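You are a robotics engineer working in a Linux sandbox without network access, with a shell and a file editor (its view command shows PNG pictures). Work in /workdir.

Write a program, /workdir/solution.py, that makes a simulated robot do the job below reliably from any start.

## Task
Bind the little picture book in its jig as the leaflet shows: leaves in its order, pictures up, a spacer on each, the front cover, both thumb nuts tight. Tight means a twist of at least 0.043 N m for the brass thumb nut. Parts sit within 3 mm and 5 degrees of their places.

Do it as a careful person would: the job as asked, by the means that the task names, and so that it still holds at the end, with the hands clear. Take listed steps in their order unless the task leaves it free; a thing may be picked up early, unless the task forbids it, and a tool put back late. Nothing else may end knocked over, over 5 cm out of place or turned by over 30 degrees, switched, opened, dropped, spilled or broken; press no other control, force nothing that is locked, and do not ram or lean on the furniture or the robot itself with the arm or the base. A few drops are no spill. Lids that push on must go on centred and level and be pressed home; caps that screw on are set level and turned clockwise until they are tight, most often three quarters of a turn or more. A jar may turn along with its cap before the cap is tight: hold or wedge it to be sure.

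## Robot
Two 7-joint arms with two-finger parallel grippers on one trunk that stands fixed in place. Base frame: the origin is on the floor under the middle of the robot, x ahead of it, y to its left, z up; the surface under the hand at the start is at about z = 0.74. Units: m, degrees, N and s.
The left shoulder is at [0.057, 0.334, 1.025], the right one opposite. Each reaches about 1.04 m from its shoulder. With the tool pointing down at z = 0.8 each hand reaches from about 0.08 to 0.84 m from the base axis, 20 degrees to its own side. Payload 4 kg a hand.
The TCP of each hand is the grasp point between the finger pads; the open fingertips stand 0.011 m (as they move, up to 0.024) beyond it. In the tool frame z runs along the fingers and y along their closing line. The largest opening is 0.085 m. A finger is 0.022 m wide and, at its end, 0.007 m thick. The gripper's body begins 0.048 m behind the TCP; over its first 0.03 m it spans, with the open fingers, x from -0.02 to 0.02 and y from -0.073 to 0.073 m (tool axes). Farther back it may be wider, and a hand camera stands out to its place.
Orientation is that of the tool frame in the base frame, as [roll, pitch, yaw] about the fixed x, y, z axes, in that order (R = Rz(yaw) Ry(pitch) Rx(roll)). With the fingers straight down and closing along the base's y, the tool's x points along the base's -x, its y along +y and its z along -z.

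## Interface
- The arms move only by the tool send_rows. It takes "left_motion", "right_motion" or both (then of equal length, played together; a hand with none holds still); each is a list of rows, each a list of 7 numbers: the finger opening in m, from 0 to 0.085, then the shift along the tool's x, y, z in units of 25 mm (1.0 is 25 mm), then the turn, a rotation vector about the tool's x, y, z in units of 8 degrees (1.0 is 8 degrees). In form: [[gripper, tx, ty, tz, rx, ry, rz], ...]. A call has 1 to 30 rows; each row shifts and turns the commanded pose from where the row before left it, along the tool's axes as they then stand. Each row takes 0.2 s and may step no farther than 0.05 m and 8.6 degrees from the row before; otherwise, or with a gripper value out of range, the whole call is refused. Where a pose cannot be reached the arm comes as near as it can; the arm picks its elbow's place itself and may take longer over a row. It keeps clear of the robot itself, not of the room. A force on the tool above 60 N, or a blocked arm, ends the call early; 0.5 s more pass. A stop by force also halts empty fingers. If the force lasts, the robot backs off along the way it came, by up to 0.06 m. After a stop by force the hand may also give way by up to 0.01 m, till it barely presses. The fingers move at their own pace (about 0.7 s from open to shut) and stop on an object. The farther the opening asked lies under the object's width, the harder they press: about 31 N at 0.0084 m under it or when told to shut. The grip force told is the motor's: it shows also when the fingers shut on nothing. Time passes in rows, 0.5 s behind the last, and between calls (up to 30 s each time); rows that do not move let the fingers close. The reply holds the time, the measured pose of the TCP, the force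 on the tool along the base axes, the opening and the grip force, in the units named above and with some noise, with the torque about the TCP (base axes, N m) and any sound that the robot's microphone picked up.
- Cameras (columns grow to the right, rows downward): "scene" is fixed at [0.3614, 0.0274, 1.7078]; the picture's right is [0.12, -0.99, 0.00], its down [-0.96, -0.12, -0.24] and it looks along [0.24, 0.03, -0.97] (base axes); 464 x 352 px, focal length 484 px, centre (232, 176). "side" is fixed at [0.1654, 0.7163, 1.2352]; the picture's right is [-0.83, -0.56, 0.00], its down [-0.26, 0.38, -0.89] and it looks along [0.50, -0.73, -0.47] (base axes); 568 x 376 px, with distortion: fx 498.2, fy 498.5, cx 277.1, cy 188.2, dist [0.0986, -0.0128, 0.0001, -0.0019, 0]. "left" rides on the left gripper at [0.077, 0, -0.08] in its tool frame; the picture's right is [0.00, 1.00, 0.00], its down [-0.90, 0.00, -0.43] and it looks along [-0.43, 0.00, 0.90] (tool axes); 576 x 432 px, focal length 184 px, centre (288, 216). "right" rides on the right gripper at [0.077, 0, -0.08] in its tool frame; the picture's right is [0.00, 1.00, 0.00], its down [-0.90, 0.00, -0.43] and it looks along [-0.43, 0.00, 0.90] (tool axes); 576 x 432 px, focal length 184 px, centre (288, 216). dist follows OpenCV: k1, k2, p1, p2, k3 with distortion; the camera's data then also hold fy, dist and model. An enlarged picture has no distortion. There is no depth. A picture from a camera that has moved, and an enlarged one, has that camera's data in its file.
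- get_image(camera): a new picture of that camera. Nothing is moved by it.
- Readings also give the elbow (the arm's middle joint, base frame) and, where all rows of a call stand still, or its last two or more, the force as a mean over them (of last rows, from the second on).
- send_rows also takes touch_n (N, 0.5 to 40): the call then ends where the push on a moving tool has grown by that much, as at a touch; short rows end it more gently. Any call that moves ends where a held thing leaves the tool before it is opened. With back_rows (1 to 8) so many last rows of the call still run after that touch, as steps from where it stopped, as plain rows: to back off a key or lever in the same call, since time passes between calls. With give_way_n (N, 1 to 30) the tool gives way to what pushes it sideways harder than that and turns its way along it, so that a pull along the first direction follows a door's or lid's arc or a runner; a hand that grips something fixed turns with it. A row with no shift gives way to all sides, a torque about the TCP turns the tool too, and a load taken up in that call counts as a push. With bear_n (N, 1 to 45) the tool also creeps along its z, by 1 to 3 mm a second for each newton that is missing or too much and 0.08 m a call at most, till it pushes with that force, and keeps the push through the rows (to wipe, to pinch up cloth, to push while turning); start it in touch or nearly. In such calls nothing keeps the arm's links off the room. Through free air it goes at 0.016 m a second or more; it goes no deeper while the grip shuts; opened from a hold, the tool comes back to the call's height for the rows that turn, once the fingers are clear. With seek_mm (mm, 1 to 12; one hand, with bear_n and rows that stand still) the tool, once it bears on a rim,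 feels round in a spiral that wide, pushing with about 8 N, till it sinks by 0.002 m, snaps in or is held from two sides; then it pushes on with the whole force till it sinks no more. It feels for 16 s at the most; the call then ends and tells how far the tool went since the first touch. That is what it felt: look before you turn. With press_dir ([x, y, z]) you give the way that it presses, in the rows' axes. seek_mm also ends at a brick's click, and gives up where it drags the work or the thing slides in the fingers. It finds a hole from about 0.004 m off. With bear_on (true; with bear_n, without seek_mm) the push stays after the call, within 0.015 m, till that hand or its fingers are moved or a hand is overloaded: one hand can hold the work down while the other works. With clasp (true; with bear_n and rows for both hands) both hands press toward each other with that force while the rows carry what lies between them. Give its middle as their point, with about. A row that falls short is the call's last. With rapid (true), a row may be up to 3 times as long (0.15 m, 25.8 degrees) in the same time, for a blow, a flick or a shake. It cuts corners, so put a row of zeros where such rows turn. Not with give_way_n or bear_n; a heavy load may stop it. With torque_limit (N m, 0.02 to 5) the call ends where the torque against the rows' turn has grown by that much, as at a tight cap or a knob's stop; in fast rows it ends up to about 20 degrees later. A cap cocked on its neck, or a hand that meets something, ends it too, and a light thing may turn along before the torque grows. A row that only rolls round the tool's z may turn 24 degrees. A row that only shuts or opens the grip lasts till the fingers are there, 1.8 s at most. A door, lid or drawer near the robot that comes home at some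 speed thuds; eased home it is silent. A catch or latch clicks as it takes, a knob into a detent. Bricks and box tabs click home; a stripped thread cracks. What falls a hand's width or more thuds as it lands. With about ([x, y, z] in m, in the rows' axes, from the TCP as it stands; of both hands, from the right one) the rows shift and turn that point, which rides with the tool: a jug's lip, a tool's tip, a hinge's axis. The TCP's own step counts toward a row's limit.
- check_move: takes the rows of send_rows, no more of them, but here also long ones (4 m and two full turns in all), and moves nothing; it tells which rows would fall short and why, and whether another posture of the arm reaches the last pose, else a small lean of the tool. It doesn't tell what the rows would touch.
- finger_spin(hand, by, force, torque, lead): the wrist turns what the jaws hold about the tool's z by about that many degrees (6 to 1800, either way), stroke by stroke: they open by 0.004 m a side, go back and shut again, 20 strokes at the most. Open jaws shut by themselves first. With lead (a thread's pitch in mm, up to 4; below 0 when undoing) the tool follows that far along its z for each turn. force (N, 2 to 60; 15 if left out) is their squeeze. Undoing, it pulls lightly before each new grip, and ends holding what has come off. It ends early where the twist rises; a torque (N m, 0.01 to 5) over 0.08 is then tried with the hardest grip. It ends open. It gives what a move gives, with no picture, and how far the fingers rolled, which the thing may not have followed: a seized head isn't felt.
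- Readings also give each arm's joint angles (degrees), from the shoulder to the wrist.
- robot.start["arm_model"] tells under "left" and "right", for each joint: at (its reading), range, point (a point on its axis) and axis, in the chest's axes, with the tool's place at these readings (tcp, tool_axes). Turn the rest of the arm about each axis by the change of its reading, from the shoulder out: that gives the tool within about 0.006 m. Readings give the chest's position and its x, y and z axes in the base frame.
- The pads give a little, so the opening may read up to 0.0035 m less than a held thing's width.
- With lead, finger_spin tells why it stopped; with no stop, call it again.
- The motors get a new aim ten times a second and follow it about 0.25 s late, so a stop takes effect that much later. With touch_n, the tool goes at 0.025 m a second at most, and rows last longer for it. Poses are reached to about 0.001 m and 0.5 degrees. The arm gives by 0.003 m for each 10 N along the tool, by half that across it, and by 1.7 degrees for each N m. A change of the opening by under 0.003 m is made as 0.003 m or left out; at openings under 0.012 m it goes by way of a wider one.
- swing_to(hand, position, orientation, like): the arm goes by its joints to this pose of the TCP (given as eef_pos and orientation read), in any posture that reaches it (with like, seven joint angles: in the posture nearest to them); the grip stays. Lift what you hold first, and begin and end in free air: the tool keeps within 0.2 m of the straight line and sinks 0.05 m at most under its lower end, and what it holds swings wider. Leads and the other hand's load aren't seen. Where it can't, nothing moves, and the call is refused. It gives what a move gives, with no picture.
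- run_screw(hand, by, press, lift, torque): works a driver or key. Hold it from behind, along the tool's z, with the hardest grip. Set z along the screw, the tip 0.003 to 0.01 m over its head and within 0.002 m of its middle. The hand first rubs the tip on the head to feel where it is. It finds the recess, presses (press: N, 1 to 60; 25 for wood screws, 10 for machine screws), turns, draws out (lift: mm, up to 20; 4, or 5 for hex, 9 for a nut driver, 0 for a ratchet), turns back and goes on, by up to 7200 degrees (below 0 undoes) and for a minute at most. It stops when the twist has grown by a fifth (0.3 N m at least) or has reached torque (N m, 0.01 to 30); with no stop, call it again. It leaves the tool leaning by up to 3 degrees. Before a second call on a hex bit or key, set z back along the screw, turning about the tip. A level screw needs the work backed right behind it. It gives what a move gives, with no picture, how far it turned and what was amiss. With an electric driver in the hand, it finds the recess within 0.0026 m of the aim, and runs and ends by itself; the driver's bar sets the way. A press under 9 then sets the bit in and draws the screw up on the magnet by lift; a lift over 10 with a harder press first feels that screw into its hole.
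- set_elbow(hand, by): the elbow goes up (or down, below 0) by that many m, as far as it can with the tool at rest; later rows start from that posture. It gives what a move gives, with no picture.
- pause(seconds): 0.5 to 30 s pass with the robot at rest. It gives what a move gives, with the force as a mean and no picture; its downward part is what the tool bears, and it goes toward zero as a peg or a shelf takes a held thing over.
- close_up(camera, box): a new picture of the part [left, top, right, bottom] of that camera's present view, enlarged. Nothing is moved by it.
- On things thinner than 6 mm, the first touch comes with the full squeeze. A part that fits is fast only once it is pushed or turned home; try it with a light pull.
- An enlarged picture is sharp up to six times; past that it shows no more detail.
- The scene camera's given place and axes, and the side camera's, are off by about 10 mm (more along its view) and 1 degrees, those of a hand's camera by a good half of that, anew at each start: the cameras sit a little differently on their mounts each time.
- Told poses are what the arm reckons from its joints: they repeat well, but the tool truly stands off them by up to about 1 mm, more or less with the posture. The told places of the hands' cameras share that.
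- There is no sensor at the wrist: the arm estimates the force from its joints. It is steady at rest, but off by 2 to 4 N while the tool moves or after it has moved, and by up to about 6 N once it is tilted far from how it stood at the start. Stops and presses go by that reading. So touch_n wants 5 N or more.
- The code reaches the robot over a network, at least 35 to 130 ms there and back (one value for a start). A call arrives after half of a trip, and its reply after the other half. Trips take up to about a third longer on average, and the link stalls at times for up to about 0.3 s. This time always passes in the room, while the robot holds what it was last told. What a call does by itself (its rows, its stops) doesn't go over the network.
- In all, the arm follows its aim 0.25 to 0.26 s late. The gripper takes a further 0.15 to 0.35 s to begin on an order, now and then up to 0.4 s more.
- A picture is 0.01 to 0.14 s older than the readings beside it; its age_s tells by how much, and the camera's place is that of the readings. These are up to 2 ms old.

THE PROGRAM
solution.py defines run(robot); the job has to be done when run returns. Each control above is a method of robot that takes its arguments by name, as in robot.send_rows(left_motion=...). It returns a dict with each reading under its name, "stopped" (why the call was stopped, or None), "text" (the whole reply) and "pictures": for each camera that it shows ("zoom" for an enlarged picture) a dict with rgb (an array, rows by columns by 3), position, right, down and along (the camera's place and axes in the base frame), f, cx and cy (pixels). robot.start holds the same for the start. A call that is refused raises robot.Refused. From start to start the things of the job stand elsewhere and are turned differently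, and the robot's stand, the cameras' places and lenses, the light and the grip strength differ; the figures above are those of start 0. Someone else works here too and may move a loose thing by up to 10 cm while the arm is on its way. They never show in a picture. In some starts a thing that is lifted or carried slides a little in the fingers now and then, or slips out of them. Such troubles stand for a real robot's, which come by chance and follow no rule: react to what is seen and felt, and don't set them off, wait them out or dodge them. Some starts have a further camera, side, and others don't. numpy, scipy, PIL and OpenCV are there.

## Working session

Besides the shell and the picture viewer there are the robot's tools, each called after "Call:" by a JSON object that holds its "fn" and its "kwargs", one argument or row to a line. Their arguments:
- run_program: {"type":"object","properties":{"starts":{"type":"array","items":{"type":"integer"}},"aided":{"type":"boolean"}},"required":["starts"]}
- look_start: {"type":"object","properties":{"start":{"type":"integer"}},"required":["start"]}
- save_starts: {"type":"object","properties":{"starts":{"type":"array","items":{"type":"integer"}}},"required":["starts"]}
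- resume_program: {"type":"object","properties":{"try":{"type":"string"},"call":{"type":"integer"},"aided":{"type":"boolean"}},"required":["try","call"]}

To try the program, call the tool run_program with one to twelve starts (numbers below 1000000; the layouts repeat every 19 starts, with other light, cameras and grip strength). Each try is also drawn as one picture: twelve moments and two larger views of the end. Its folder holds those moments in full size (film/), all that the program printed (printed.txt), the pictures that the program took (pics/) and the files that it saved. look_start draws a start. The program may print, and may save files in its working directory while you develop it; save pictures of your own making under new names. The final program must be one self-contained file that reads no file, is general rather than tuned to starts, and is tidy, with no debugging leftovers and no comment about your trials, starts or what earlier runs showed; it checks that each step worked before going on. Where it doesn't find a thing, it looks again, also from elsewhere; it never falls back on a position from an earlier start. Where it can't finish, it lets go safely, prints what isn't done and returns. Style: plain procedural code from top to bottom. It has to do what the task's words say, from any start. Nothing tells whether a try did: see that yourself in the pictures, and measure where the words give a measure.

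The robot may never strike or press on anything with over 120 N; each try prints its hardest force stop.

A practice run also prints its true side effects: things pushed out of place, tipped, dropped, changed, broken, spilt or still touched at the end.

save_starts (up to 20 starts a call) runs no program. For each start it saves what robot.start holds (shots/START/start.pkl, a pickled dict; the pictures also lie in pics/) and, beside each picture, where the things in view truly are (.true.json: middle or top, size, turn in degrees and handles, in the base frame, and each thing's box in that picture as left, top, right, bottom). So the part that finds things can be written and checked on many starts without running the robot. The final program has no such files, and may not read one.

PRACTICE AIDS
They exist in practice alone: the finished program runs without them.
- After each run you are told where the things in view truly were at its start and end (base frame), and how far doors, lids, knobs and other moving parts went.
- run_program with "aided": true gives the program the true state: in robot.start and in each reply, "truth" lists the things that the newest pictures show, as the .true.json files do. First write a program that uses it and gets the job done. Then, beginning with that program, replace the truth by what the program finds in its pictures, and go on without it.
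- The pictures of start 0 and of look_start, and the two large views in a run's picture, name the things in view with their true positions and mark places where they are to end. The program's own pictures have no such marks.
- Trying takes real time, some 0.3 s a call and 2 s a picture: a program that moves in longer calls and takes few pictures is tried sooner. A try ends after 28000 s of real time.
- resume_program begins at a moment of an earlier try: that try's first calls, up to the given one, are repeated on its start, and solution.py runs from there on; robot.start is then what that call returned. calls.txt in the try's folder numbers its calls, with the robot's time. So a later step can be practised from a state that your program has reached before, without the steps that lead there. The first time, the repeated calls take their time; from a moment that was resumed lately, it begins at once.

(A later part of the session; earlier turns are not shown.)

Call:
{"fn": "run_program", "kwargs": {
  "starts": [209,210,211,212,213,214,215,216,217,218,219,220]
}}

```text
start 209: the program ran to its end; ended at 891 s after 495 calls; force stops 0; side effects: none; picture: runs/058_start209/film.png
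truly, at the start (base frame, m): blue picture leaf middle [0.604, 0.179, 0.756], turned 2.0 degrees; card spacer middle [0.52, 0.11, 0.755], turned -76.0 degrees; pink picture leaf middle [0.637, -0.179, 0.756], turned -3.0 degrees; card spacer middle [0.531, 0.068, 0.755], turned -76.0 degrees; green picture leaf middle [0.598, 0.339, 0.756], turned 2.0 degrees; card spacer middle [0.542, 0.025, 0.755], turned -76.0 degrees; yellow picture leaf middle [0.601, 0.259, 0.756], turned 2.0 degrees; card spacer middle [0.553, -0.018, 0.755], turned -76.0 degrees; front cover middle [0.642, -0.099, 0.756], turned -3.0 degrees; brass thumb nut middle [0.553, -0.082, 0.746], turned 14.0 degrees; brass thumb nut middle [0.483, -0.136, 0.746], turned 113.0 degrees; long leaf rest middle [0.601, 0.259, 0.747], turned -88.0 degrees; blue pen barrel middle [0.518, -0.373, 0.794], turned -90.0 degrees; red pen barrel middle [0.56, -0.373, 0.794], turned -90.0 degrees; short leaf rest middle [0.64, -0.139, 0.747], turned -93.0 degrees; spacer rest middle [0.537, 0.046, 0.747], turned -76.0 degrees
truly, at the end (base frame, m): blue picture leaf middle [0.661, 0.04, 0.764], turned -88.0 degrees; card spacer middle [0.659, 0.087, 0.774], turned -88.0 degrees; pink picture leaf middle [0.661, 0.04, 0.769], turned -88.0 degrees; card spacer middle [0.659, 0.087, 0.778], turned -88.0 degrees; green picture leaf middle [0.661, 0.04, 0.773], turned -88.0 degrees; card spacer middle [0.659, 0.087, 0.769], turned -88.0 degrees; yellow picture leaf middle [0.661, 0.04, 0.777], turned -88.0 degrees; card spacer middle [0.659, 0.087, 0.765], turned -88.0 degrees; front cover middle [0.661, 0.04, 0.782], turned -88.0 degrees; brass thumb nut middle [0.64, 0.087, 0.79], turned 59.0 degrees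; brass thumb nut middle [0.68, 0.087, 0.79], turned 156.0 degrees; red pen refill middle [0.518, -0.419, 0.806], turned -90.0 degrees; blue pen barrel middle [0.518, -0.373, 0.794], turned -90.0 degrees; black pen refill middle [0.56, -0.419, 0.806], turned -90.0 degrees; red pen barrel middle [0.56, -0.373, 0.794], turned -90.0 degrees; blue tape gun middle [0.479, 0.539, 0.769], turned 10.0 degrees
The book is bound and both thumb nuts are tight.

start 210: the program ran to its end; ended at 908 s after 487 calls; force stops 0; side effects: none; picture: runs/058_start210/film.png
truly, at the start (base frame, m): blue picture leaf middle [0.585, 0.235, 0.756], turned 8.0 degrees; card spacer middle [0.448, 0.195, 0.755], turned -83.0 degrees; pink picture leaf middle [0.596, -0.129, 0.756], turned 7.0 degrees; card spacer middle [0.454, 0.151, 0.755], turned -83.0 degrees; green picture leaf middle [0.564, 0.394, 0.756], turned 8.0 degrees; card spacer middle [0.459, 0.108, 0.755], turned -83.0 degrees; yellow picture leaf middle [0.575, 0.314, 0.756], turned 8.0 degrees; card spacer middle [0.464, 0.064, 0.755], turned -83.0 degrees; front cover middle [0.586, -0.05, 0.756], turned 7.0 degrees; brass thumb nut middle [0.443, 0.013, 0.746], turned -157.0 degrees; brass thumb nut middle [0.442, -0.117, 0.746], turned 93.0 degrees; short leaf rest middle [0.591, -0.09, 0.747], turned -83.0 degrees; long leaf rest middle [0.575, 0.314, 0.747], turned -82.0 degrees; purple pen barrel middle [0.552, -0.323, 0.794], turned -90.0 degrees; red pen barrel middle [0.51, -0.323, 0.794], turned -90.0 degrees; black pen barrel middle [0.594, -0.323, 0.794], turned -90.0 degrees
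truly, at the end (base frame, m): blue picture leaf middle [0.611, 0.09, 0.764], turned -90.0 degrees; card spacer middle [0.611, 0.137, 0.765], turned -90.0 degrees; pink picture leaf middle [0.61, 0.09, 0.769], turned -91.0 degrees; card spacer middle [0.609, 0.137, 0.769], turned -91.0 degrees; green picture leaf middle [0.611, 0.09, 0.773], turned -90.0 degrees; card spacer middle [0.611, 0.137, 0.774], turned -90.0 degrees; yellow picture leaf middle [0.61, 0.09, 0.777], turned -91.0 degrees; card spacer middle [0.611, 0.137, 0.778], turned -90.0 degrees; front cover middle [0.61, 0.09, 0.782], turned -91.0 degrees; brass thumb nut middle [0.63, 0.137, 0.79], turned -112.0 degrees; brass thumb nut middle [0.59, 0.137, 0.79], turned 143.0 degrees; red pen refill middle [0.468, -0.369, 0.806], turned -90.0 degrees; blue pen barrel middle [0.468, -0.323, 0.794], turned -90.0 degrees; black pen refill middle [0.51, -0.369, 0.806], turned -90.0 degrees; red pen barrel middle [0.51, -0.323, 0.794], turned -90.0 degrees; green pen refill middle [0.552, -0.369, 0.806], turned -90.0 degrees
The book is bound and both thumb nuts are tight.

start 211: the program ran to its end; ended at 1012 s after 535 calls; force stops 0; side effects: none; picture: runs/058_start211/film.png
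truly, at the start (base frame, m): blue picture leaf middle [0.648, 0.128, 0.756], turned 18.0 degrees; card spacer middle [0.539, 0.058, 0.755], turned -90.0 degrees; pink picture leaf middle [0.655, -0.213, 0.756], turned 4.0 degrees; card spacer middle [0.539, 0.014, 0.755], turned -90.0 degrees; green picture leaf middle [0.599, 0.28, 0.756], turned 18.0 degrees; card spacer middle [0.539, -0.03, 0.755], turned -90.0 degrees; yellow picture leaf middle [0.623, 0.204, 0.756], turned 18.0 degrees; card spacer middle [0.538, -0.074, 0.755], turned -90.0 degrees; front cover middle [0.65, -0.133, 0.756], turned 4.0 degrees; brass thumb nut middle [0.48, -0.073, 0.746], turned -90.0 degrees; brass thumb nut middle [0.649, -0.271, 0.746], turned 79.0 degrees; long leaf rest middle [0.623, 0.204, 0.747], turned -72.0 degrees; blue tape gun middle [0.479, 0.489, 0.769], turned 10.0 degrees; spacer rest middle [0.539, -0.008, 0.747], turned -90.0 degrees; blue pen barrel middle [0.518, -0.423, 0.794], turned -90.0 degrees; red pen barrel middle [0.56, -0.423, 0.794], turned -90.0 degrees
truly, at the end (base frame, m): blue picture leaf middle [0.661, -0.01, 0.764], turned -88.0 degrees; card spacer middle [0.659, 0.037, 0.778], turned -88.0 degrees; pink picture leaf middle [0.661, -0.01, 0.769], turned -88.0 degrees; card spacer middle [0.66, 0.037, 0.769], turned -88.0 degrees; green picture leaf middle [0.661, -0.01, 0.773], turned -88.0 degrees; card spacer middle [0.66, 0.037, 0.765], turned -88.0 degrees; yellow picture leaf middle [0.661, -0.01, 0.777], turned -88.0 degrees; card spacer middle [0.659, 0.037, 0.774], turned -88.0 degrees; front cover middle [0.661, -0.01, 0.782], turned -88.0 degrees; brass thumb nut middle [0.64, 0.037, 0.79], turned -47.0 degrees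; brass thumb nut middle [0.68, 0.037, 0.79], turned 114.0 degrees; blue pen barrel middle [0.518, -0.423, 0.794], turned -90.0 degrees; red pen refill middle [0.518, -0.469, 0.806], turned -90.0 degrees; blue tape gun middle [0.479, 0.489, 0.769], turned 10.0 degrees; red pen barrel middle [0.56, -0.423, 0.794], turned -90.0 degrees; black pen refill middle [0.56, -0.469, 0.806], turned -90.0 degrees
The book is bound and both thumb nuts are tight.

start 212: the program ran to its end; ended at 1089 s after 649 calls; force stops 0; side effects: none; picture: runs/058_start212/film.png
truly, at the start (base frame, m): blue picture leaf middle [0.641, 0.069, 0.756], turned 9.0 degrees; card spacer middle [0.525, -0.011, 0.755], turned -97.0 degrees; pink picture leaf middle [0.711, -0.302, 0.756], turned -34.0 degrees; card spacer middle [0.52, -0.055, 0.755], turned -97.0 degrees; green picture leaf middle [0.615, 0.227, 0.756], turned 9.0 degrees; card spacer middle [0.515, -0.098, 0.755], turned -97.0 degrees; yellow picture leaf middle [0.628, 0.148, 0.756], turned 9.0 degrees; card spacer middle [0.51, -0.142, 0.755], turned -97.0 degrees; front cover middle [0.756, -0.236, 0.756], turned -34.0 degrees; brass thumb nut middle [0.603, -0.26, 0.746], turned 69.0 degrees; brass thumb nut middle [0.539, -0.206, 0.746], turned 82.0 degrees; long leaf rest middle [0.628, 0.148, 0.747], turned -81.0 degrees; blue tape gun middle [0.479, 0.439, 0.769], turned 10.0 degrees; spacer rest middle [0.517, -0.076, 0.747], turned -97.0 degrees; back cover middle [0.66, -0.06, 0.775], turned -90.0 degrees; binding leaflet middle [0.828, 0.067, 0.873], turned -93.0 degrees
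truly, at the end (base frame, m): blue picture leaf middle [0.66, -0.059, 0.764], turned -89.0 degrees; card spacer middle [0.659, -0.012, 0.769], turned -90.0 degrees; pink picture leaf middle [0.66, -0.059, 0.769], turned -90.0 degrees; card spacer middle [0.66, -0.012, 0.765], turned -89.0 degrees; green picture leaf middle [0.66, -0.059, 0.773], turned -90.0 degrees; card spacer middle [0.659, -0.012, 0.774], turned -90.0 degrees; yellow picture leaf middle [0.661, -0.059, 0.777], turned -90.0 degrees; card spacer middle [0.659, -0.012, 0.778], turned -90.0 degrees; front cover middle [0.66, -0.059, 0.782], turned -89.0 degrees; brass thumb nut middle [0.68, -0.012, 0.79], turned 122.0 degrees; brass thumb nut middle [0.64, -0.012, 0.79], turned -169.0 degrees; blue pen barrel middle [0.518, -0.473, 0.794], turned -90.0 degrees; blue tape gun middle [0.479, 0.439, 0.769], turned 10.0 degrees; red pen refill middle [0.518, -0.519, 0.806], turned -90.0 degrees; red pen barrel middle [0.56, -0.473, 0.794], turned -90.0 degrees; black pen refill middle [0.56, -0.519, 0.806], turned -90.0 degrees
Setback: the left hand was stopped: stopped in row 2 (left hand): the held thing left the tool; the commanded pose is now the measured one
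Setback: the thumb nut is not where it was
The book is bound and both thumb nuts are tight.

start 213: the program ran to its end; ended at 872 s after 492 calls; force stops 0; side effects: none; picture: runs/058_start213/film.png
truly, at the start (base frame, m): blue picture leaf middle [0.605, 0.03, 0.756], turned -5.0 degrees; card spacer middle [0.518, -0.071, 0.755], turned -79.0 degrees; pink picture leaf middle [0.642, -0.378, 0.756], turned -8.0 degrees; card spacer middle [0.527, -0.114, 0.755], turned -79.0 degrees; green picture leaf middle [0.62, 0.189, 0.756], turned -5.0 degrees; card spacer middle [0.535, -0.157, 0.755], turned -79.0 degrees; yellow picture leaf middle [0.613, 0.109, 0.756], turned -5.0 degrees; card spacer middle [0.543, -0.2, 0.755], turned -79.0 degrees; front cover middle [0.653, -0.299, 0.756], turned -8.0 degrees; brass thumb nut middle [0.556, -0.244, 0.746], turned 89.0 degrees; brass thumb nut middle [0.489, -0.267, 0.746], turned 109.0 degrees; red pen barrel middle [0.56, -0.523, 0.794], turned -90.0 degrees; purple pen barrel middle [0.602, -0.523, 0.794], turned -90.0 degrees; blue pen barrel middle [0.518, -0.523, 0.794], turned -90.0 degrees; black pen barrel middle [0.644, -0.523, 0.794], turned -90.0 degrees; black pen refill middle [0.56, -0.569, 0.806], turned -90.0 degrees
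truly, at the end (base frame, m): blue picture leaf middle [0.661, -0.11, 0.764], turned -90.0 degrees; card spacer middle [0.661, -0.063, 0.765], turned -90.0 degrees; pink picture leaf middle [0.661, -0.11, 0.769], turned -90.0 degrees; card spacer middle [0.66, -0.063, 0.769], turned -90.0 degrees; green picture leaf middle [0.661, -0.11, 0.773], turned -90.0 degrees; card spacer middle [0.661, -0.063, 0.774], turned -90.0 degrees; yellow picture leaf middle [0.661, -0.11, 0.777], turned -90.0 degrees; card spacer middle [0.661, -0.063, 0.778], turned -90.0 degrees; front cover middle [0.661, -0.11, 0.782], turned -90.0 degrees; brass thumb nut middle [0.681, -0.062, 0.79], turned 145.0 degrees; brass thumb nut middle [0.641, -0.062, 0.79], turned 180.0 degrees; blue tape gun middle [0.479, 0.389, 0.769], turned 10.0 degrees; blue pen barrel middle [0.518, -0.523, 0.794], turned -90.0 degrees; red pen refill middle [0.518, -0.569, 0.806], turned -90.0 degrees; red pen barrel middle [0.56, -0.523, 0.794], turned -90.0 degrees; brown carton right bottom flap middle [0.36, 0.605, 0.744], turned to -0.0 degrees (shut 90.0, open 0.0)
truly, parts that move: brown carton right bottom flap turns from 90 (shut) to 0 (open) degrees: -0 at the start, -0 to -0 on the way, -0 at the end
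The book is bound and both thumb nuts are tight.

start 214: the program ran to its end; ended at 1019 s after 572 calls; force stops 0; side effects: none; picture: runs/058_start214/film.png
truly, at the start (base frame, m): blue picture leaf middle [0.534, 0.143, 0.756], turned -4.0 degrees; card spacer middle [0.46, 0.027, 0.755], turned -69.0 degrees; pink picture leaf middle [0.6, -0.249, 0.756], turned -3.0 degrees; card spacer middle [0.476, -0.014, 0.755], turned -69.0 degrees; green picture leaf middle [0.544, 0.302, 0.756], turned -4.0 degrees; card spacer middle [0.493, -0.054, 0.755], turned -69.0 degrees; yellow picture leaf middle [0.539, 0.223, 0.756], turned -4.0 degrees; card spacer middle [0.509, -0.095, 0.755], turned -69.0 degrees; front cover middle [0.605, -0.169, 0.756], turned -3.0 degrees; brass thumb nut middle [0.488, -0.179, 0.746], turned 87.0 degrees; brass thumb nut middle [0.49, -0.267, 0.746], turned -156.0 degrees; long leaf rest middle [0.539, 0.223, 0.747], turned -94.0 degrees; back cover middle [0.61, -0.01, 0.775], turned -90.0 degrees; binding jig middle [0.61, -0.01, 0.751], turned -90.0 degrees; blue pen barrel middle [0.468, -0.423, 0.794], turned -90.0 degrees; spacer rest middle [0.485, -0.034, 0.747], turned -69.0 degrees
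truly, at the end (base frame, m): blue picture leaf middle [0.611, -0.01, 0.764], turned -89.0 degrees; card spacer middle [0.61, 0.038, 0.778], turned -89.0 degrees; pink picture leaf middle [0.611, -0.01, 0.769], turned -89.0 degrees; card spacer middle [0.61, 0.037, 0.77], turned -89.0 degrees; green picture leaf middle [0.611, -0.01, 0.773], turned -89.0 degrees; card spacer middle [0.61, 0.037, 0.765], turned -90.0 degrees; yellow picture leaf middle [0.611, -0.01, 0.777], turned -89.0 degrees; card spacer middle [0.61, 0.037, 0.774], turned -90.0 degrees; front cover middle [0.61, -0.01, 0.782], turned -90.0 degrees; brass thumb nut middle [0.63, 0.037, 0.79], turned 136.0 degrees; brass thumb nut middle [0.59, 0.037, 0.79], turned -101.0 degrees; blue pen barrel middle [0.468, -0.423, 0.794], turned -90.0 degrees; red pen refill middle [0.468, -0.469, 0.806], turned -90.0 degrees; red pen barrel middle [0.51, -0.423, 0.794], turned -90.0 degrees; black pen refill middle [0.51, -0.469, 0.806], turned -90.0 degrees; blue tape gun middle [0.429, 0.489, 0.769], turned 10.0 degrees
Setback: the right hand was stopped: stopped in row 1 (right hand): the held thing left the tool; the commanded pose is now the measured one
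The book is bound and both thumb nuts are tight.

start 215: the program ran to its end; ended at 919 s after 527 calls; force stops 0; side effects: none; picture: runs/058_start215/film.png
truly, at the start (base frame, m): blue picture leaf middle [0.609, 0.178, 0.756], turned -2.0 degrees; card spacer middle [0.461, 0.072, 0.755], turned -83.0 degrees; pink picture leaf middle [0.596, -0.197, 0.756], turned 3.0 degrees; card spacer middle [0.466, 0.028, 0.755], turned -83.0 degrees; green picture leaf middle [0.614, 0.338, 0.756], turned -2.0 degrees; card spacer middle [0.472, -0.015, 0.755], turned -83.0 degrees; yellow picture leaf middle [0.612, 0.258, 0.756], turned -2.0 degrees; card spacer middle [0.478, -0.059, 0.755], turned -83.0 degrees; front cover middle [0.593, -0.117, 0.756], turned 3.0 degrees; brass thumb nut middle [0.473, -0.124, 0.746], turned 81.0 degrees; brass thumb nut middle [0.424, -0.156, 0.746], turned 84.0 degrees; red pen barrel middle [0.51, -0.373, 0.794], turned -90.0 degrees; blue pen barrel middle [0.468, -0.373, 0.794], turned -90.0 degrees; purple pen barrel middle [0.552, -0.373, 0.794], turned -90.0 degrees; short leaf rest middle [0.594, -0.157, 0.747], turned -87.0 degrees; black pen barrel middle [0.594, -0.373, 0.794], turned -90.0 degrees
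truly, at the end (base frame, m): blue picture leaf middle [0.609, 0.04, 0.764], turned -91.0 degrees; card spacer middle [0.609, 0.087, 0.778], turned -90.0 degrees; pink picture leaf middle [0.61, 0.04, 0.769], turned -89.0 degrees; card spacer middle [0.609, 0.087, 0.774], turned -90.0 degrees; green picture leaf middle [0.61, 0.04, 0.773], turned -90.0 degrees; card spacer middle [0.609, 0.087, 0.769], turned -89.0 degrees; yellow picture leaf middle [0.609, 0.04, 0.777], turned -90.0 degrees; card spacer middle [0.609, 0.087, 0.765], turned -91.0 degrees; front cover middle [0.609, 0.04, 0.782], turned -90.0 degrees; brass thumb nut middle [0.59, 0.086, 0.79], turned 120.0 degrees; brass thumb nut middle [0.63, 0.087, 0.79], turned 143.0 degrees; red pen refill middle [0.468, -0.419, 0.806], turned -90.0 degrees; blue pen barrel middle [0.468, -0.373, 0.794], turned -90.0 degrees; black pen refill middle [0.51, -0.419, 0.806], turned -90.0 degrees; red pen barrel middle [0.51, -0.373, 0.794], turned -90.0 degrees; green pen refill middle [0.552, -0.419, 0.806], turned -90.0 degrees
The book is bound and both thumb nuts are tight.

start 216: the program ran to its end; ended at 898 s after 497 calls; force stops 0; side effects: none; picture: runs/058_start216/film.png
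truly, at the start (base frame, m): blue picture leaf middle [0.598, 0.086, 0.756], turned 8.0 degrees; card spacer middle [0.455, -0.03, 0.755], turned -70.0 degrees; pink picture leaf middle [0.598, -0.322, 0.756], turned -20.0 degrees; card spacer middle [0.47, -0.071, 0.755], turned -70.0 degrees; green picture leaf middle [0.575, 0.244, 0.756], turned 8.0 degrees; card spacer middle [0.485, -0.113, 0.755], turned -70.0 degrees; yellow picture leaf middle [0.586, 0.165, 0.756], turned 8.0 degrees; card spacer middle [0.5, -0.154, 0.755], turned -70.0 degrees; front cover middle [0.625, -0.247, 0.756], turned -20.0 degrees; brass thumb nut middle [0.449, -0.218, 0.746], turned 83.0 degrees; brass thumb nut middle [0.505, -0.288, 0.746], turned 84.0 degrees; short leaf rest middle [0.611, -0.284, 0.747], turned -110.0 degrees; spacer rest middle [0.477, -0.092, 0.747], turned -70.0 degrees; back cover middle [0.61, -0.06, 0.775], turned -90.0 degrees; red pen barrel middle [0.51, -0.473, 0.794], turned -90.0 degrees; blue pen barrel middle [0.468, -0.473, 0.794], turned -90.0 degrees
truly, at the end (base frame, m): blue picture leaf middle [0.611, -0.06, 0.764], turned -90.0 degrees; card spacer middle [0.611, -0.013, 0.769], turned -90.0 degrees; pink picture leaf middle [0.611, -0.06, 0.769], turned -90.0 degrees; card spacer middle [0.611, -0.013, 0.765], turned -90.0 degrees; green picture leaf middle [0.611, -0.06, 0.773], turned -89.0 degrees; card spacer middle [0.61, -0.013, 0.774], turned -89.0 degrees; yellow picture leaf middle [0.611, -0.06, 0.777], turned -89.0 degrees; card spacer middle [0.61, -0.013, 0.778], turned -89.0 degrees; front cover middle [0.61, -0.06, 0.782], turned -90.0 degrees; brass thumb nut middle [0.59, -0.013, 0.79], turned 137.0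 degrees; brass thumb nut middle [0.63, -0.012, 0.79], turned 138.0 degrees; blue pen barrel middle [0.468, -0.473, 0.794], turned -90.0 degrees; blue tape gun middle [0.429, 0.439, 0.769], turned 10.0 degrees; red pen refill middle [0.468, -0.519, 0.806], turned -90.0 degrees; red pen barrel middle [0.51, -0.473, 0.794], turned -90.0 degrees; black pen refill middle [0.51, -0.519, 0.806], turned -90.0 degrees
The book is bound and both thumb nuts are tight.

start 217: the program ran to its end; ended at 943 s after 510 calls; force stops 0; side effects: none; picture: runs/058_start217/film.png
truly, at the start (base frame, m): blue picture leaf middle [0.582, 0.134, 0.756], turned -11.0 degrees; card spacer middle [0.482, 0.05, 0.755], turned -104.0 degrees; pink picture leaf middle [0.606, -0.253, 0.756], turned 7.0 degrees; card spacer middle [0.471, 0.008, 0.755], turned -104.0 degrees; green picture leaf middle [0.612, 0.292, 0.756], turned -11.0 degrees; card spacer middle [0.461, -0.035, 0.755], turned -104.0 degrees; yellow picture leaf middle [0.597, 0.213, 0.756], turned -11.0 degrees; card spacer middle [0.45, -0.078, 0.755], turned -104.0 degrees; front cover middle [0.596, -0.173, 0.756], turned 7.0 degrees; brass thumb nut middle [0.49, -0.18, 0.746], turned 89.0 degrees; brass thumb nut middle [0.5, -0.244, 0.746], turned 118.0 degrees; short leaf rest middle [0.601, -0.213, 0.747], turned -83.0 degrees; red pen barrel middle [0.51, -0.423, 0.794], turned -90.0 degrees; blue pen barrel middle [0.468, -0.423, 0.794], turned -90.0 degrees; purple pen barrel middle [0.552, -0.423, 0.794], turned -90.0 degrees; long leaf rest middle [0.597, 0.213, 0.747], turned -101.0 degrees
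truly, at the end (base frame, m): blue picture leaf middle [0.611, -0.009, 0.764], turned -89.0 degrees; card spacer middle [0.61, 0.038, 0.774], turned -89.0 degrees; pink picture leaf middle [0.61, -0.009, 0.769], turned -89.0 degrees; card spacer middle [0.61, 0.038, 0.769], turned -89.0 degrees; green picture leaf middle [0.611, -0.009, 0.773], turned -89.0 degrees; card spacer middle [0.611, 0.038, 0.765], turned -89.0 degrees; yellow picture leaf middle [0.61, -0.009, 0.777], turned -89.0 degrees; card spacer middle [0.61, 0.038, 0.778], turned -90.0 degrees; front cover middle [0.61, -0.009, 0.782], turned -90.0 degrees; brass thumb nut middle [0.59, 0.037, 0.79], turned 136.0 degrees; brass thumb nut middle [0.63, 0.037, 0.79], turned 171.0 degrees; blue pen barrel middle [0.468, -0.423, 0.794], turned -90.0 degrees; red pen refill middle [0.468, -0.469, 0.806], turned -90.0 degrees; red pen barrel middle [0.51, -0.423, 0.794], turned -90.0 degrees; black pen refill middle [0.51, -0.469, 0.806], turned -90.0 degrees; blue tape gun middle [0.429, 0.489, 0.769], turned 10.0 degrees
The book is bound and both thumb nuts are tight.

start 218: the program ran to its end; ended at 956 s after 530 calls; force stops 0; side effects: none; picture: runs/058_start218/film.png
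truly, at the start (base frame, m): blue picture leaf middle [0.499, 0.136, 0.756], turned 3.0 degrees; card spacer middle [0.488, 0.062, 0.755], turned -89.0 degrees; pink picture leaf middle [0.593, -0.268, 0.756], turned 0.0 degrees; card spacer middle [0.489, 0.018, 0.755], turned -89.0 degrees; green picture leaf middle [0.492, 0.296, 0.756], turned 3.0 degrees; card spacer middle [0.49, -0.026, 0.755], turned -89.0 degrees; yellow picture leaf middle [0.495, 0.216, 0.756], turned 3.0 degrees; card spacer middle [0.491, -0.07, 0.755], turned -89.0 degrees; front cover middle [0.593, -0.188, 0.756], turned 0.0 degrees; brass thumb nut middle [0.465, -0.15, 0.746], turned 108.0 degrees; brass thumb nut middle [0.433, -0.083, 0.746], turned 139.0 degrees; long leaf rest middle [0.495, 0.216, 0.747], turned -87.0 degrees; blue tape gun middle [0.429, 0.489, 0.769], turned 10.0 degrees; spacer rest middle [0.49, -0.004, 0.747], turned -89.0 degrees; short leaf rest middle [0.593, -0.228, 0.747], turned -90.0 degrees; back cover middle [0.61, -0.01, 0.775], turned -90.0 degrees
truly, at the end (base frame, m): blue picture leaf middle [0.612, -0.01, 0.764], turned -89.0 degrees; card spacer middle [0.61, 0.037, 0.778], turned -89.0 degrees; pink picture leaf middle [0.612, -0.01, 0.769], turned -88.0 degrees; card spacer middle [0.611, 0.037, 0.77], turned -88.0 degrees; green picture leaf middle [0.612, -0.01, 0.773], turned -88.0 degrees; card spacer middle [0.611, 0.037, 0.765], turned -89.0 degrees; yellow picture leaf middle [0.612, -0.01, 0.777], turned -88.0 degrees; card spacer middle [0.611, 0.037, 0.774], turned -88.0 degrees; front cover middle [0.612, -0.01, 0.782], turned -88.0 degrees; brass thumb nut middle [0.63, 0.037, 0.79], turned 164.0 degrees; brass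 thumb nut middle [0.59, 0.037, 0.79], turned 180.0 degrees; blue pen barrel middle [0.468, -0.423, 0.794], turned -90.0 degrees; red pen refill middle [0.468, -0.469, 0.806], turned -90.0 degrees; red pen barrel middle [0.51, -0.423, 0.794], turned -90.0 degrees; black pen refill middle [0.51, -0.469, 0.806], turned -90.0 degrees; blue tape gun middle [0.429, 0.489, 0.769], turned 10.0 degrees
The book is bound and both thumb nuts are tight.

start 219: the program ran to its end; ended at 1045 s after 650 calls; force stops 0; side effects: none; picture: runs/058_start219/film.png
truly, at the start (base frame, m): blue picture leaf middle [0.7, 0.075, 0.756], turned 5.0 degrees; card spacer middle [0.583, 0.058, 0.755], turned -93.0 degrees; pink picture leaf middle [0.702, -0.286, 0.756], turned -2.0 degrees; card spacer middle [0.58, 0.014, 0.755], turned -93.0 degrees; green picture leaf middle [0.686, 0.235, 0.756], turned 5.0 degrees; card spacer middle [0.578, -0.03, 0.755], turned -93.0 degrees; yellow picture leaf middle [0.693, 0.155, 0.756], turned 5.0 degrees; card spacer middle [0.575, -0.074, 0.755], turned -93.0 degrees; front cover middle [0.705, -0.206, 0.756], turned -2.0 degrees; brass thumb nut middle [0.556, -0.116, 0.746], turned -55.0 degrees; brass thumb nut middle [0.572, -0.169, 0.746], turned 90.0 degrees; long leaf rest middle [0.693, 0.155, 0.747], turned -85.0 degrees; spacer rest middle [0.579, -0.008, 0.747], turned -93.0 degrees; blue tape gun middle [0.529, 0.439, 0.769], turned 10.0 degrees; blue pen barrel middle [0.568, -0.473, 0.794], turned -90.0 degrees; short leaf rest middle [0.704, -0.246, 0.747], turned -92.0 degrees
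truly, at the end (base frame, m): blue picture leaf middle [0.711, -0.06, 0.764], turned -89.0 degrees; card spacer middle [0.71, -0.013, 0.778], turned -89.0 degrees; pink picture leaf middle [0.711, -0.06, 0.769], turned -89.0 degrees; card spacer middle [0.711, -0.013, 0.774], turned -89.0 degrees; green picture leaf middle [0.712, -0.06, 0.773], turned -89.0 degrees; card spacer middle [0.711, -0.013, 0.765], turned -89.0 degrees; yellow picture leaf middle [0.711, -0.06, 0.777], turned -89.0 degrees; card spacer middle [0.711, -0.013, 0.769], turned -89.0 degrees; front cover middle [0.711, -0.06, 0.782], turned -89.0 degrees; brass thumb nut middle [0.69, -0.013, 0.79], turned 0.0 degrees; brass thumb nut middle [0.73, -0.013, 0.79], turned 123.0 degrees; blue pen barrel middle [0.568, -0.473, 0.794], turned -90.0 degrees; blue tape gun middle [0.529, 0.439, 0.769], turned 10.0 degrees; red pen refill middle [0.568, -0.519, 0.806], turned -90.0 degrees; red pen barrel middle [0.61, -0.473, 0.794], turned -90.0 degrees; black pen refill middle [0.61, -0.519, 0.806], turned -90.0 degrees
The book is bound and both thumb nuts are tight.

start 220: the program ran to its end; ended at 949 s after 489 calls; force stops 0; side effects: none; picture: runs/058_start220/film.png
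truly, at the start (base frame, m): blue picture leaf middle [0.627, 0.177, 0.756], turned 1.0 degrees; card spacer middle [0.494, 0.115, 0.755], turned -88.0 degrees; pink picture leaf middle [0.628, -0.223, 0.756], turned -5.0 degrees; card spacer middle [0.495, 0.071, 0.755], turned -88.0 degrees; green picture leaf middle [0.625, 0.337, 0.756], turned 1.0 degrees; card spacer middle [0.497, 0.027, 0.755], turned -88.0 degrees; yellow picture leaf middle [0.626, 0.257, 0.756], turned 1.0 degrees; card spacer middle [0.498, -0.017, 0.755], turned -88.0 degrees; front cover middle [0.635, -0.143, 0.756], turned -5.0 degrees; brass thumb nut middle [0.574, 0.01, 0.746], turned 115.0 degrees; brass thumb nut middle [0.516, -0.112, 0.746], turned 90.0 degrees; long leaf rest middle [0.626, 0.257, 0.747], turned -89.0 degrees; spacer rest middle [0.496, 0.049, 0.747], turned -88.0 degrees; blue pen barrel middle [0.518, -0.373, 0.794], turned -90.0 degrees; red pen barrel middle [0.56, -0.373, 0.794], turned -90.0 degrees; back cover middle [0.66, 0.04, 0.775], turned -90.0 degrees
truly, at the end (base frame, m): blue picture leaf middle [0.661, 0.04, 0.764], turned -89.0 degrees; card spacer middle [0.66, 0.087, 0.774], turned -89.0 degrees; pink picture leaf middle [0.661, 0.04, 0.769], turned -89.0 degrees; card spacer middle [0.661, 0.087, 0.778], turned -89.0 degrees; green picture leaf middle [0.662, 0.04, 0.773], turned -89.0 degrees; card spacer middle [0.661, 0.087, 0.769], turned -89.0 degrees; yellow picture leaf middle [0.661, 0.04, 0.777], turned -89.0 degrees; card spacer middle [0.661, 0.087, 0.765], turned -89.0 degrees; front cover middle [0.661, 0.04, 0.782], turned -89.0 degrees; brass thumb nut middle [0.68, 0.087, 0.79], turned 159.0 degrees; brass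 thumb nut middle [0.64, 0.087, 0.79], turned 138.0 degrees; red pen refill middle [0.518, -0.419, 0.806], turned -90.0 degrees; blue pen barrel middle [0.518, -0.373, 0.794], turned -90.0 degrees; black pen refill middle [0.56, -0.419, 0.806], turned -90.0 degrees; red pen barrel middle [0.56, -0.373, 0.794], turned -90.0 degrees; blue tape gun middle [0.479, 0.539, 0.769], turned 10.0 degrees
The book is bound and both thumb nuts are tight.
```

View /workdir/runs/058_start212/film.png

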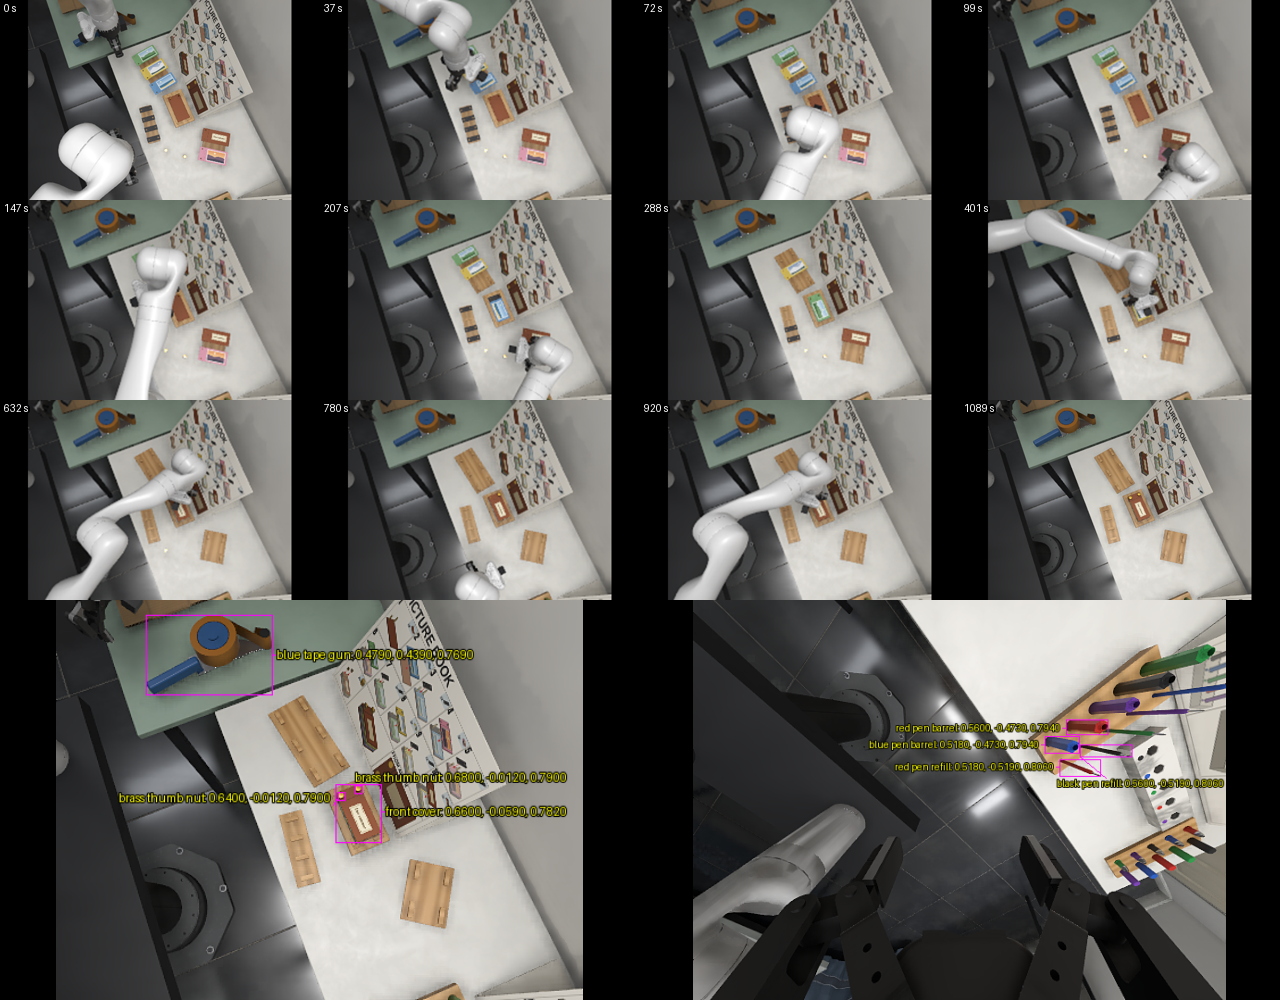

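```bash
cd /workdir; ls runs/058_start219 runs/058_start219/pics | head -20; ls runs/058_start219/pics/*.png | tail -3; python3 - <<'E'
import cv2,glob,numpy as np
ims=[cv2.resize(cv2.imread(sorted(glob.glob('runs/058_start%d/pics/*.png'%s))[-1]),(432,324),interpolation=cv2.INTER_AREA) for s in range(209,221)]
for s,im in zip(range(209,221),ims): cv2.putText(im,str(s),(5,20),0,.6,(0,255,255),2)
cv2.imwrite('v/a.png',np.vstack([np.hstack(ims[i:i+4]) for i in (0,4,8)]))
E
```

```text
runs/058_start219:
calls.txt
film
film.png
pics
printed.txt
solution.py

runs/058_start219/pics:
000_left.json
000_left.png
000_right.json
000_right.png
000_scene.json
000_scene.png
000_side.json
000_side.png
007_zoom.json
007_zoom.png
008_zoom.json
runs/058_start219/pics/692_zoom.png
runs/058_start219/pics/701_zoom.png
runs/058_start219/pics/704_zoom.png
```

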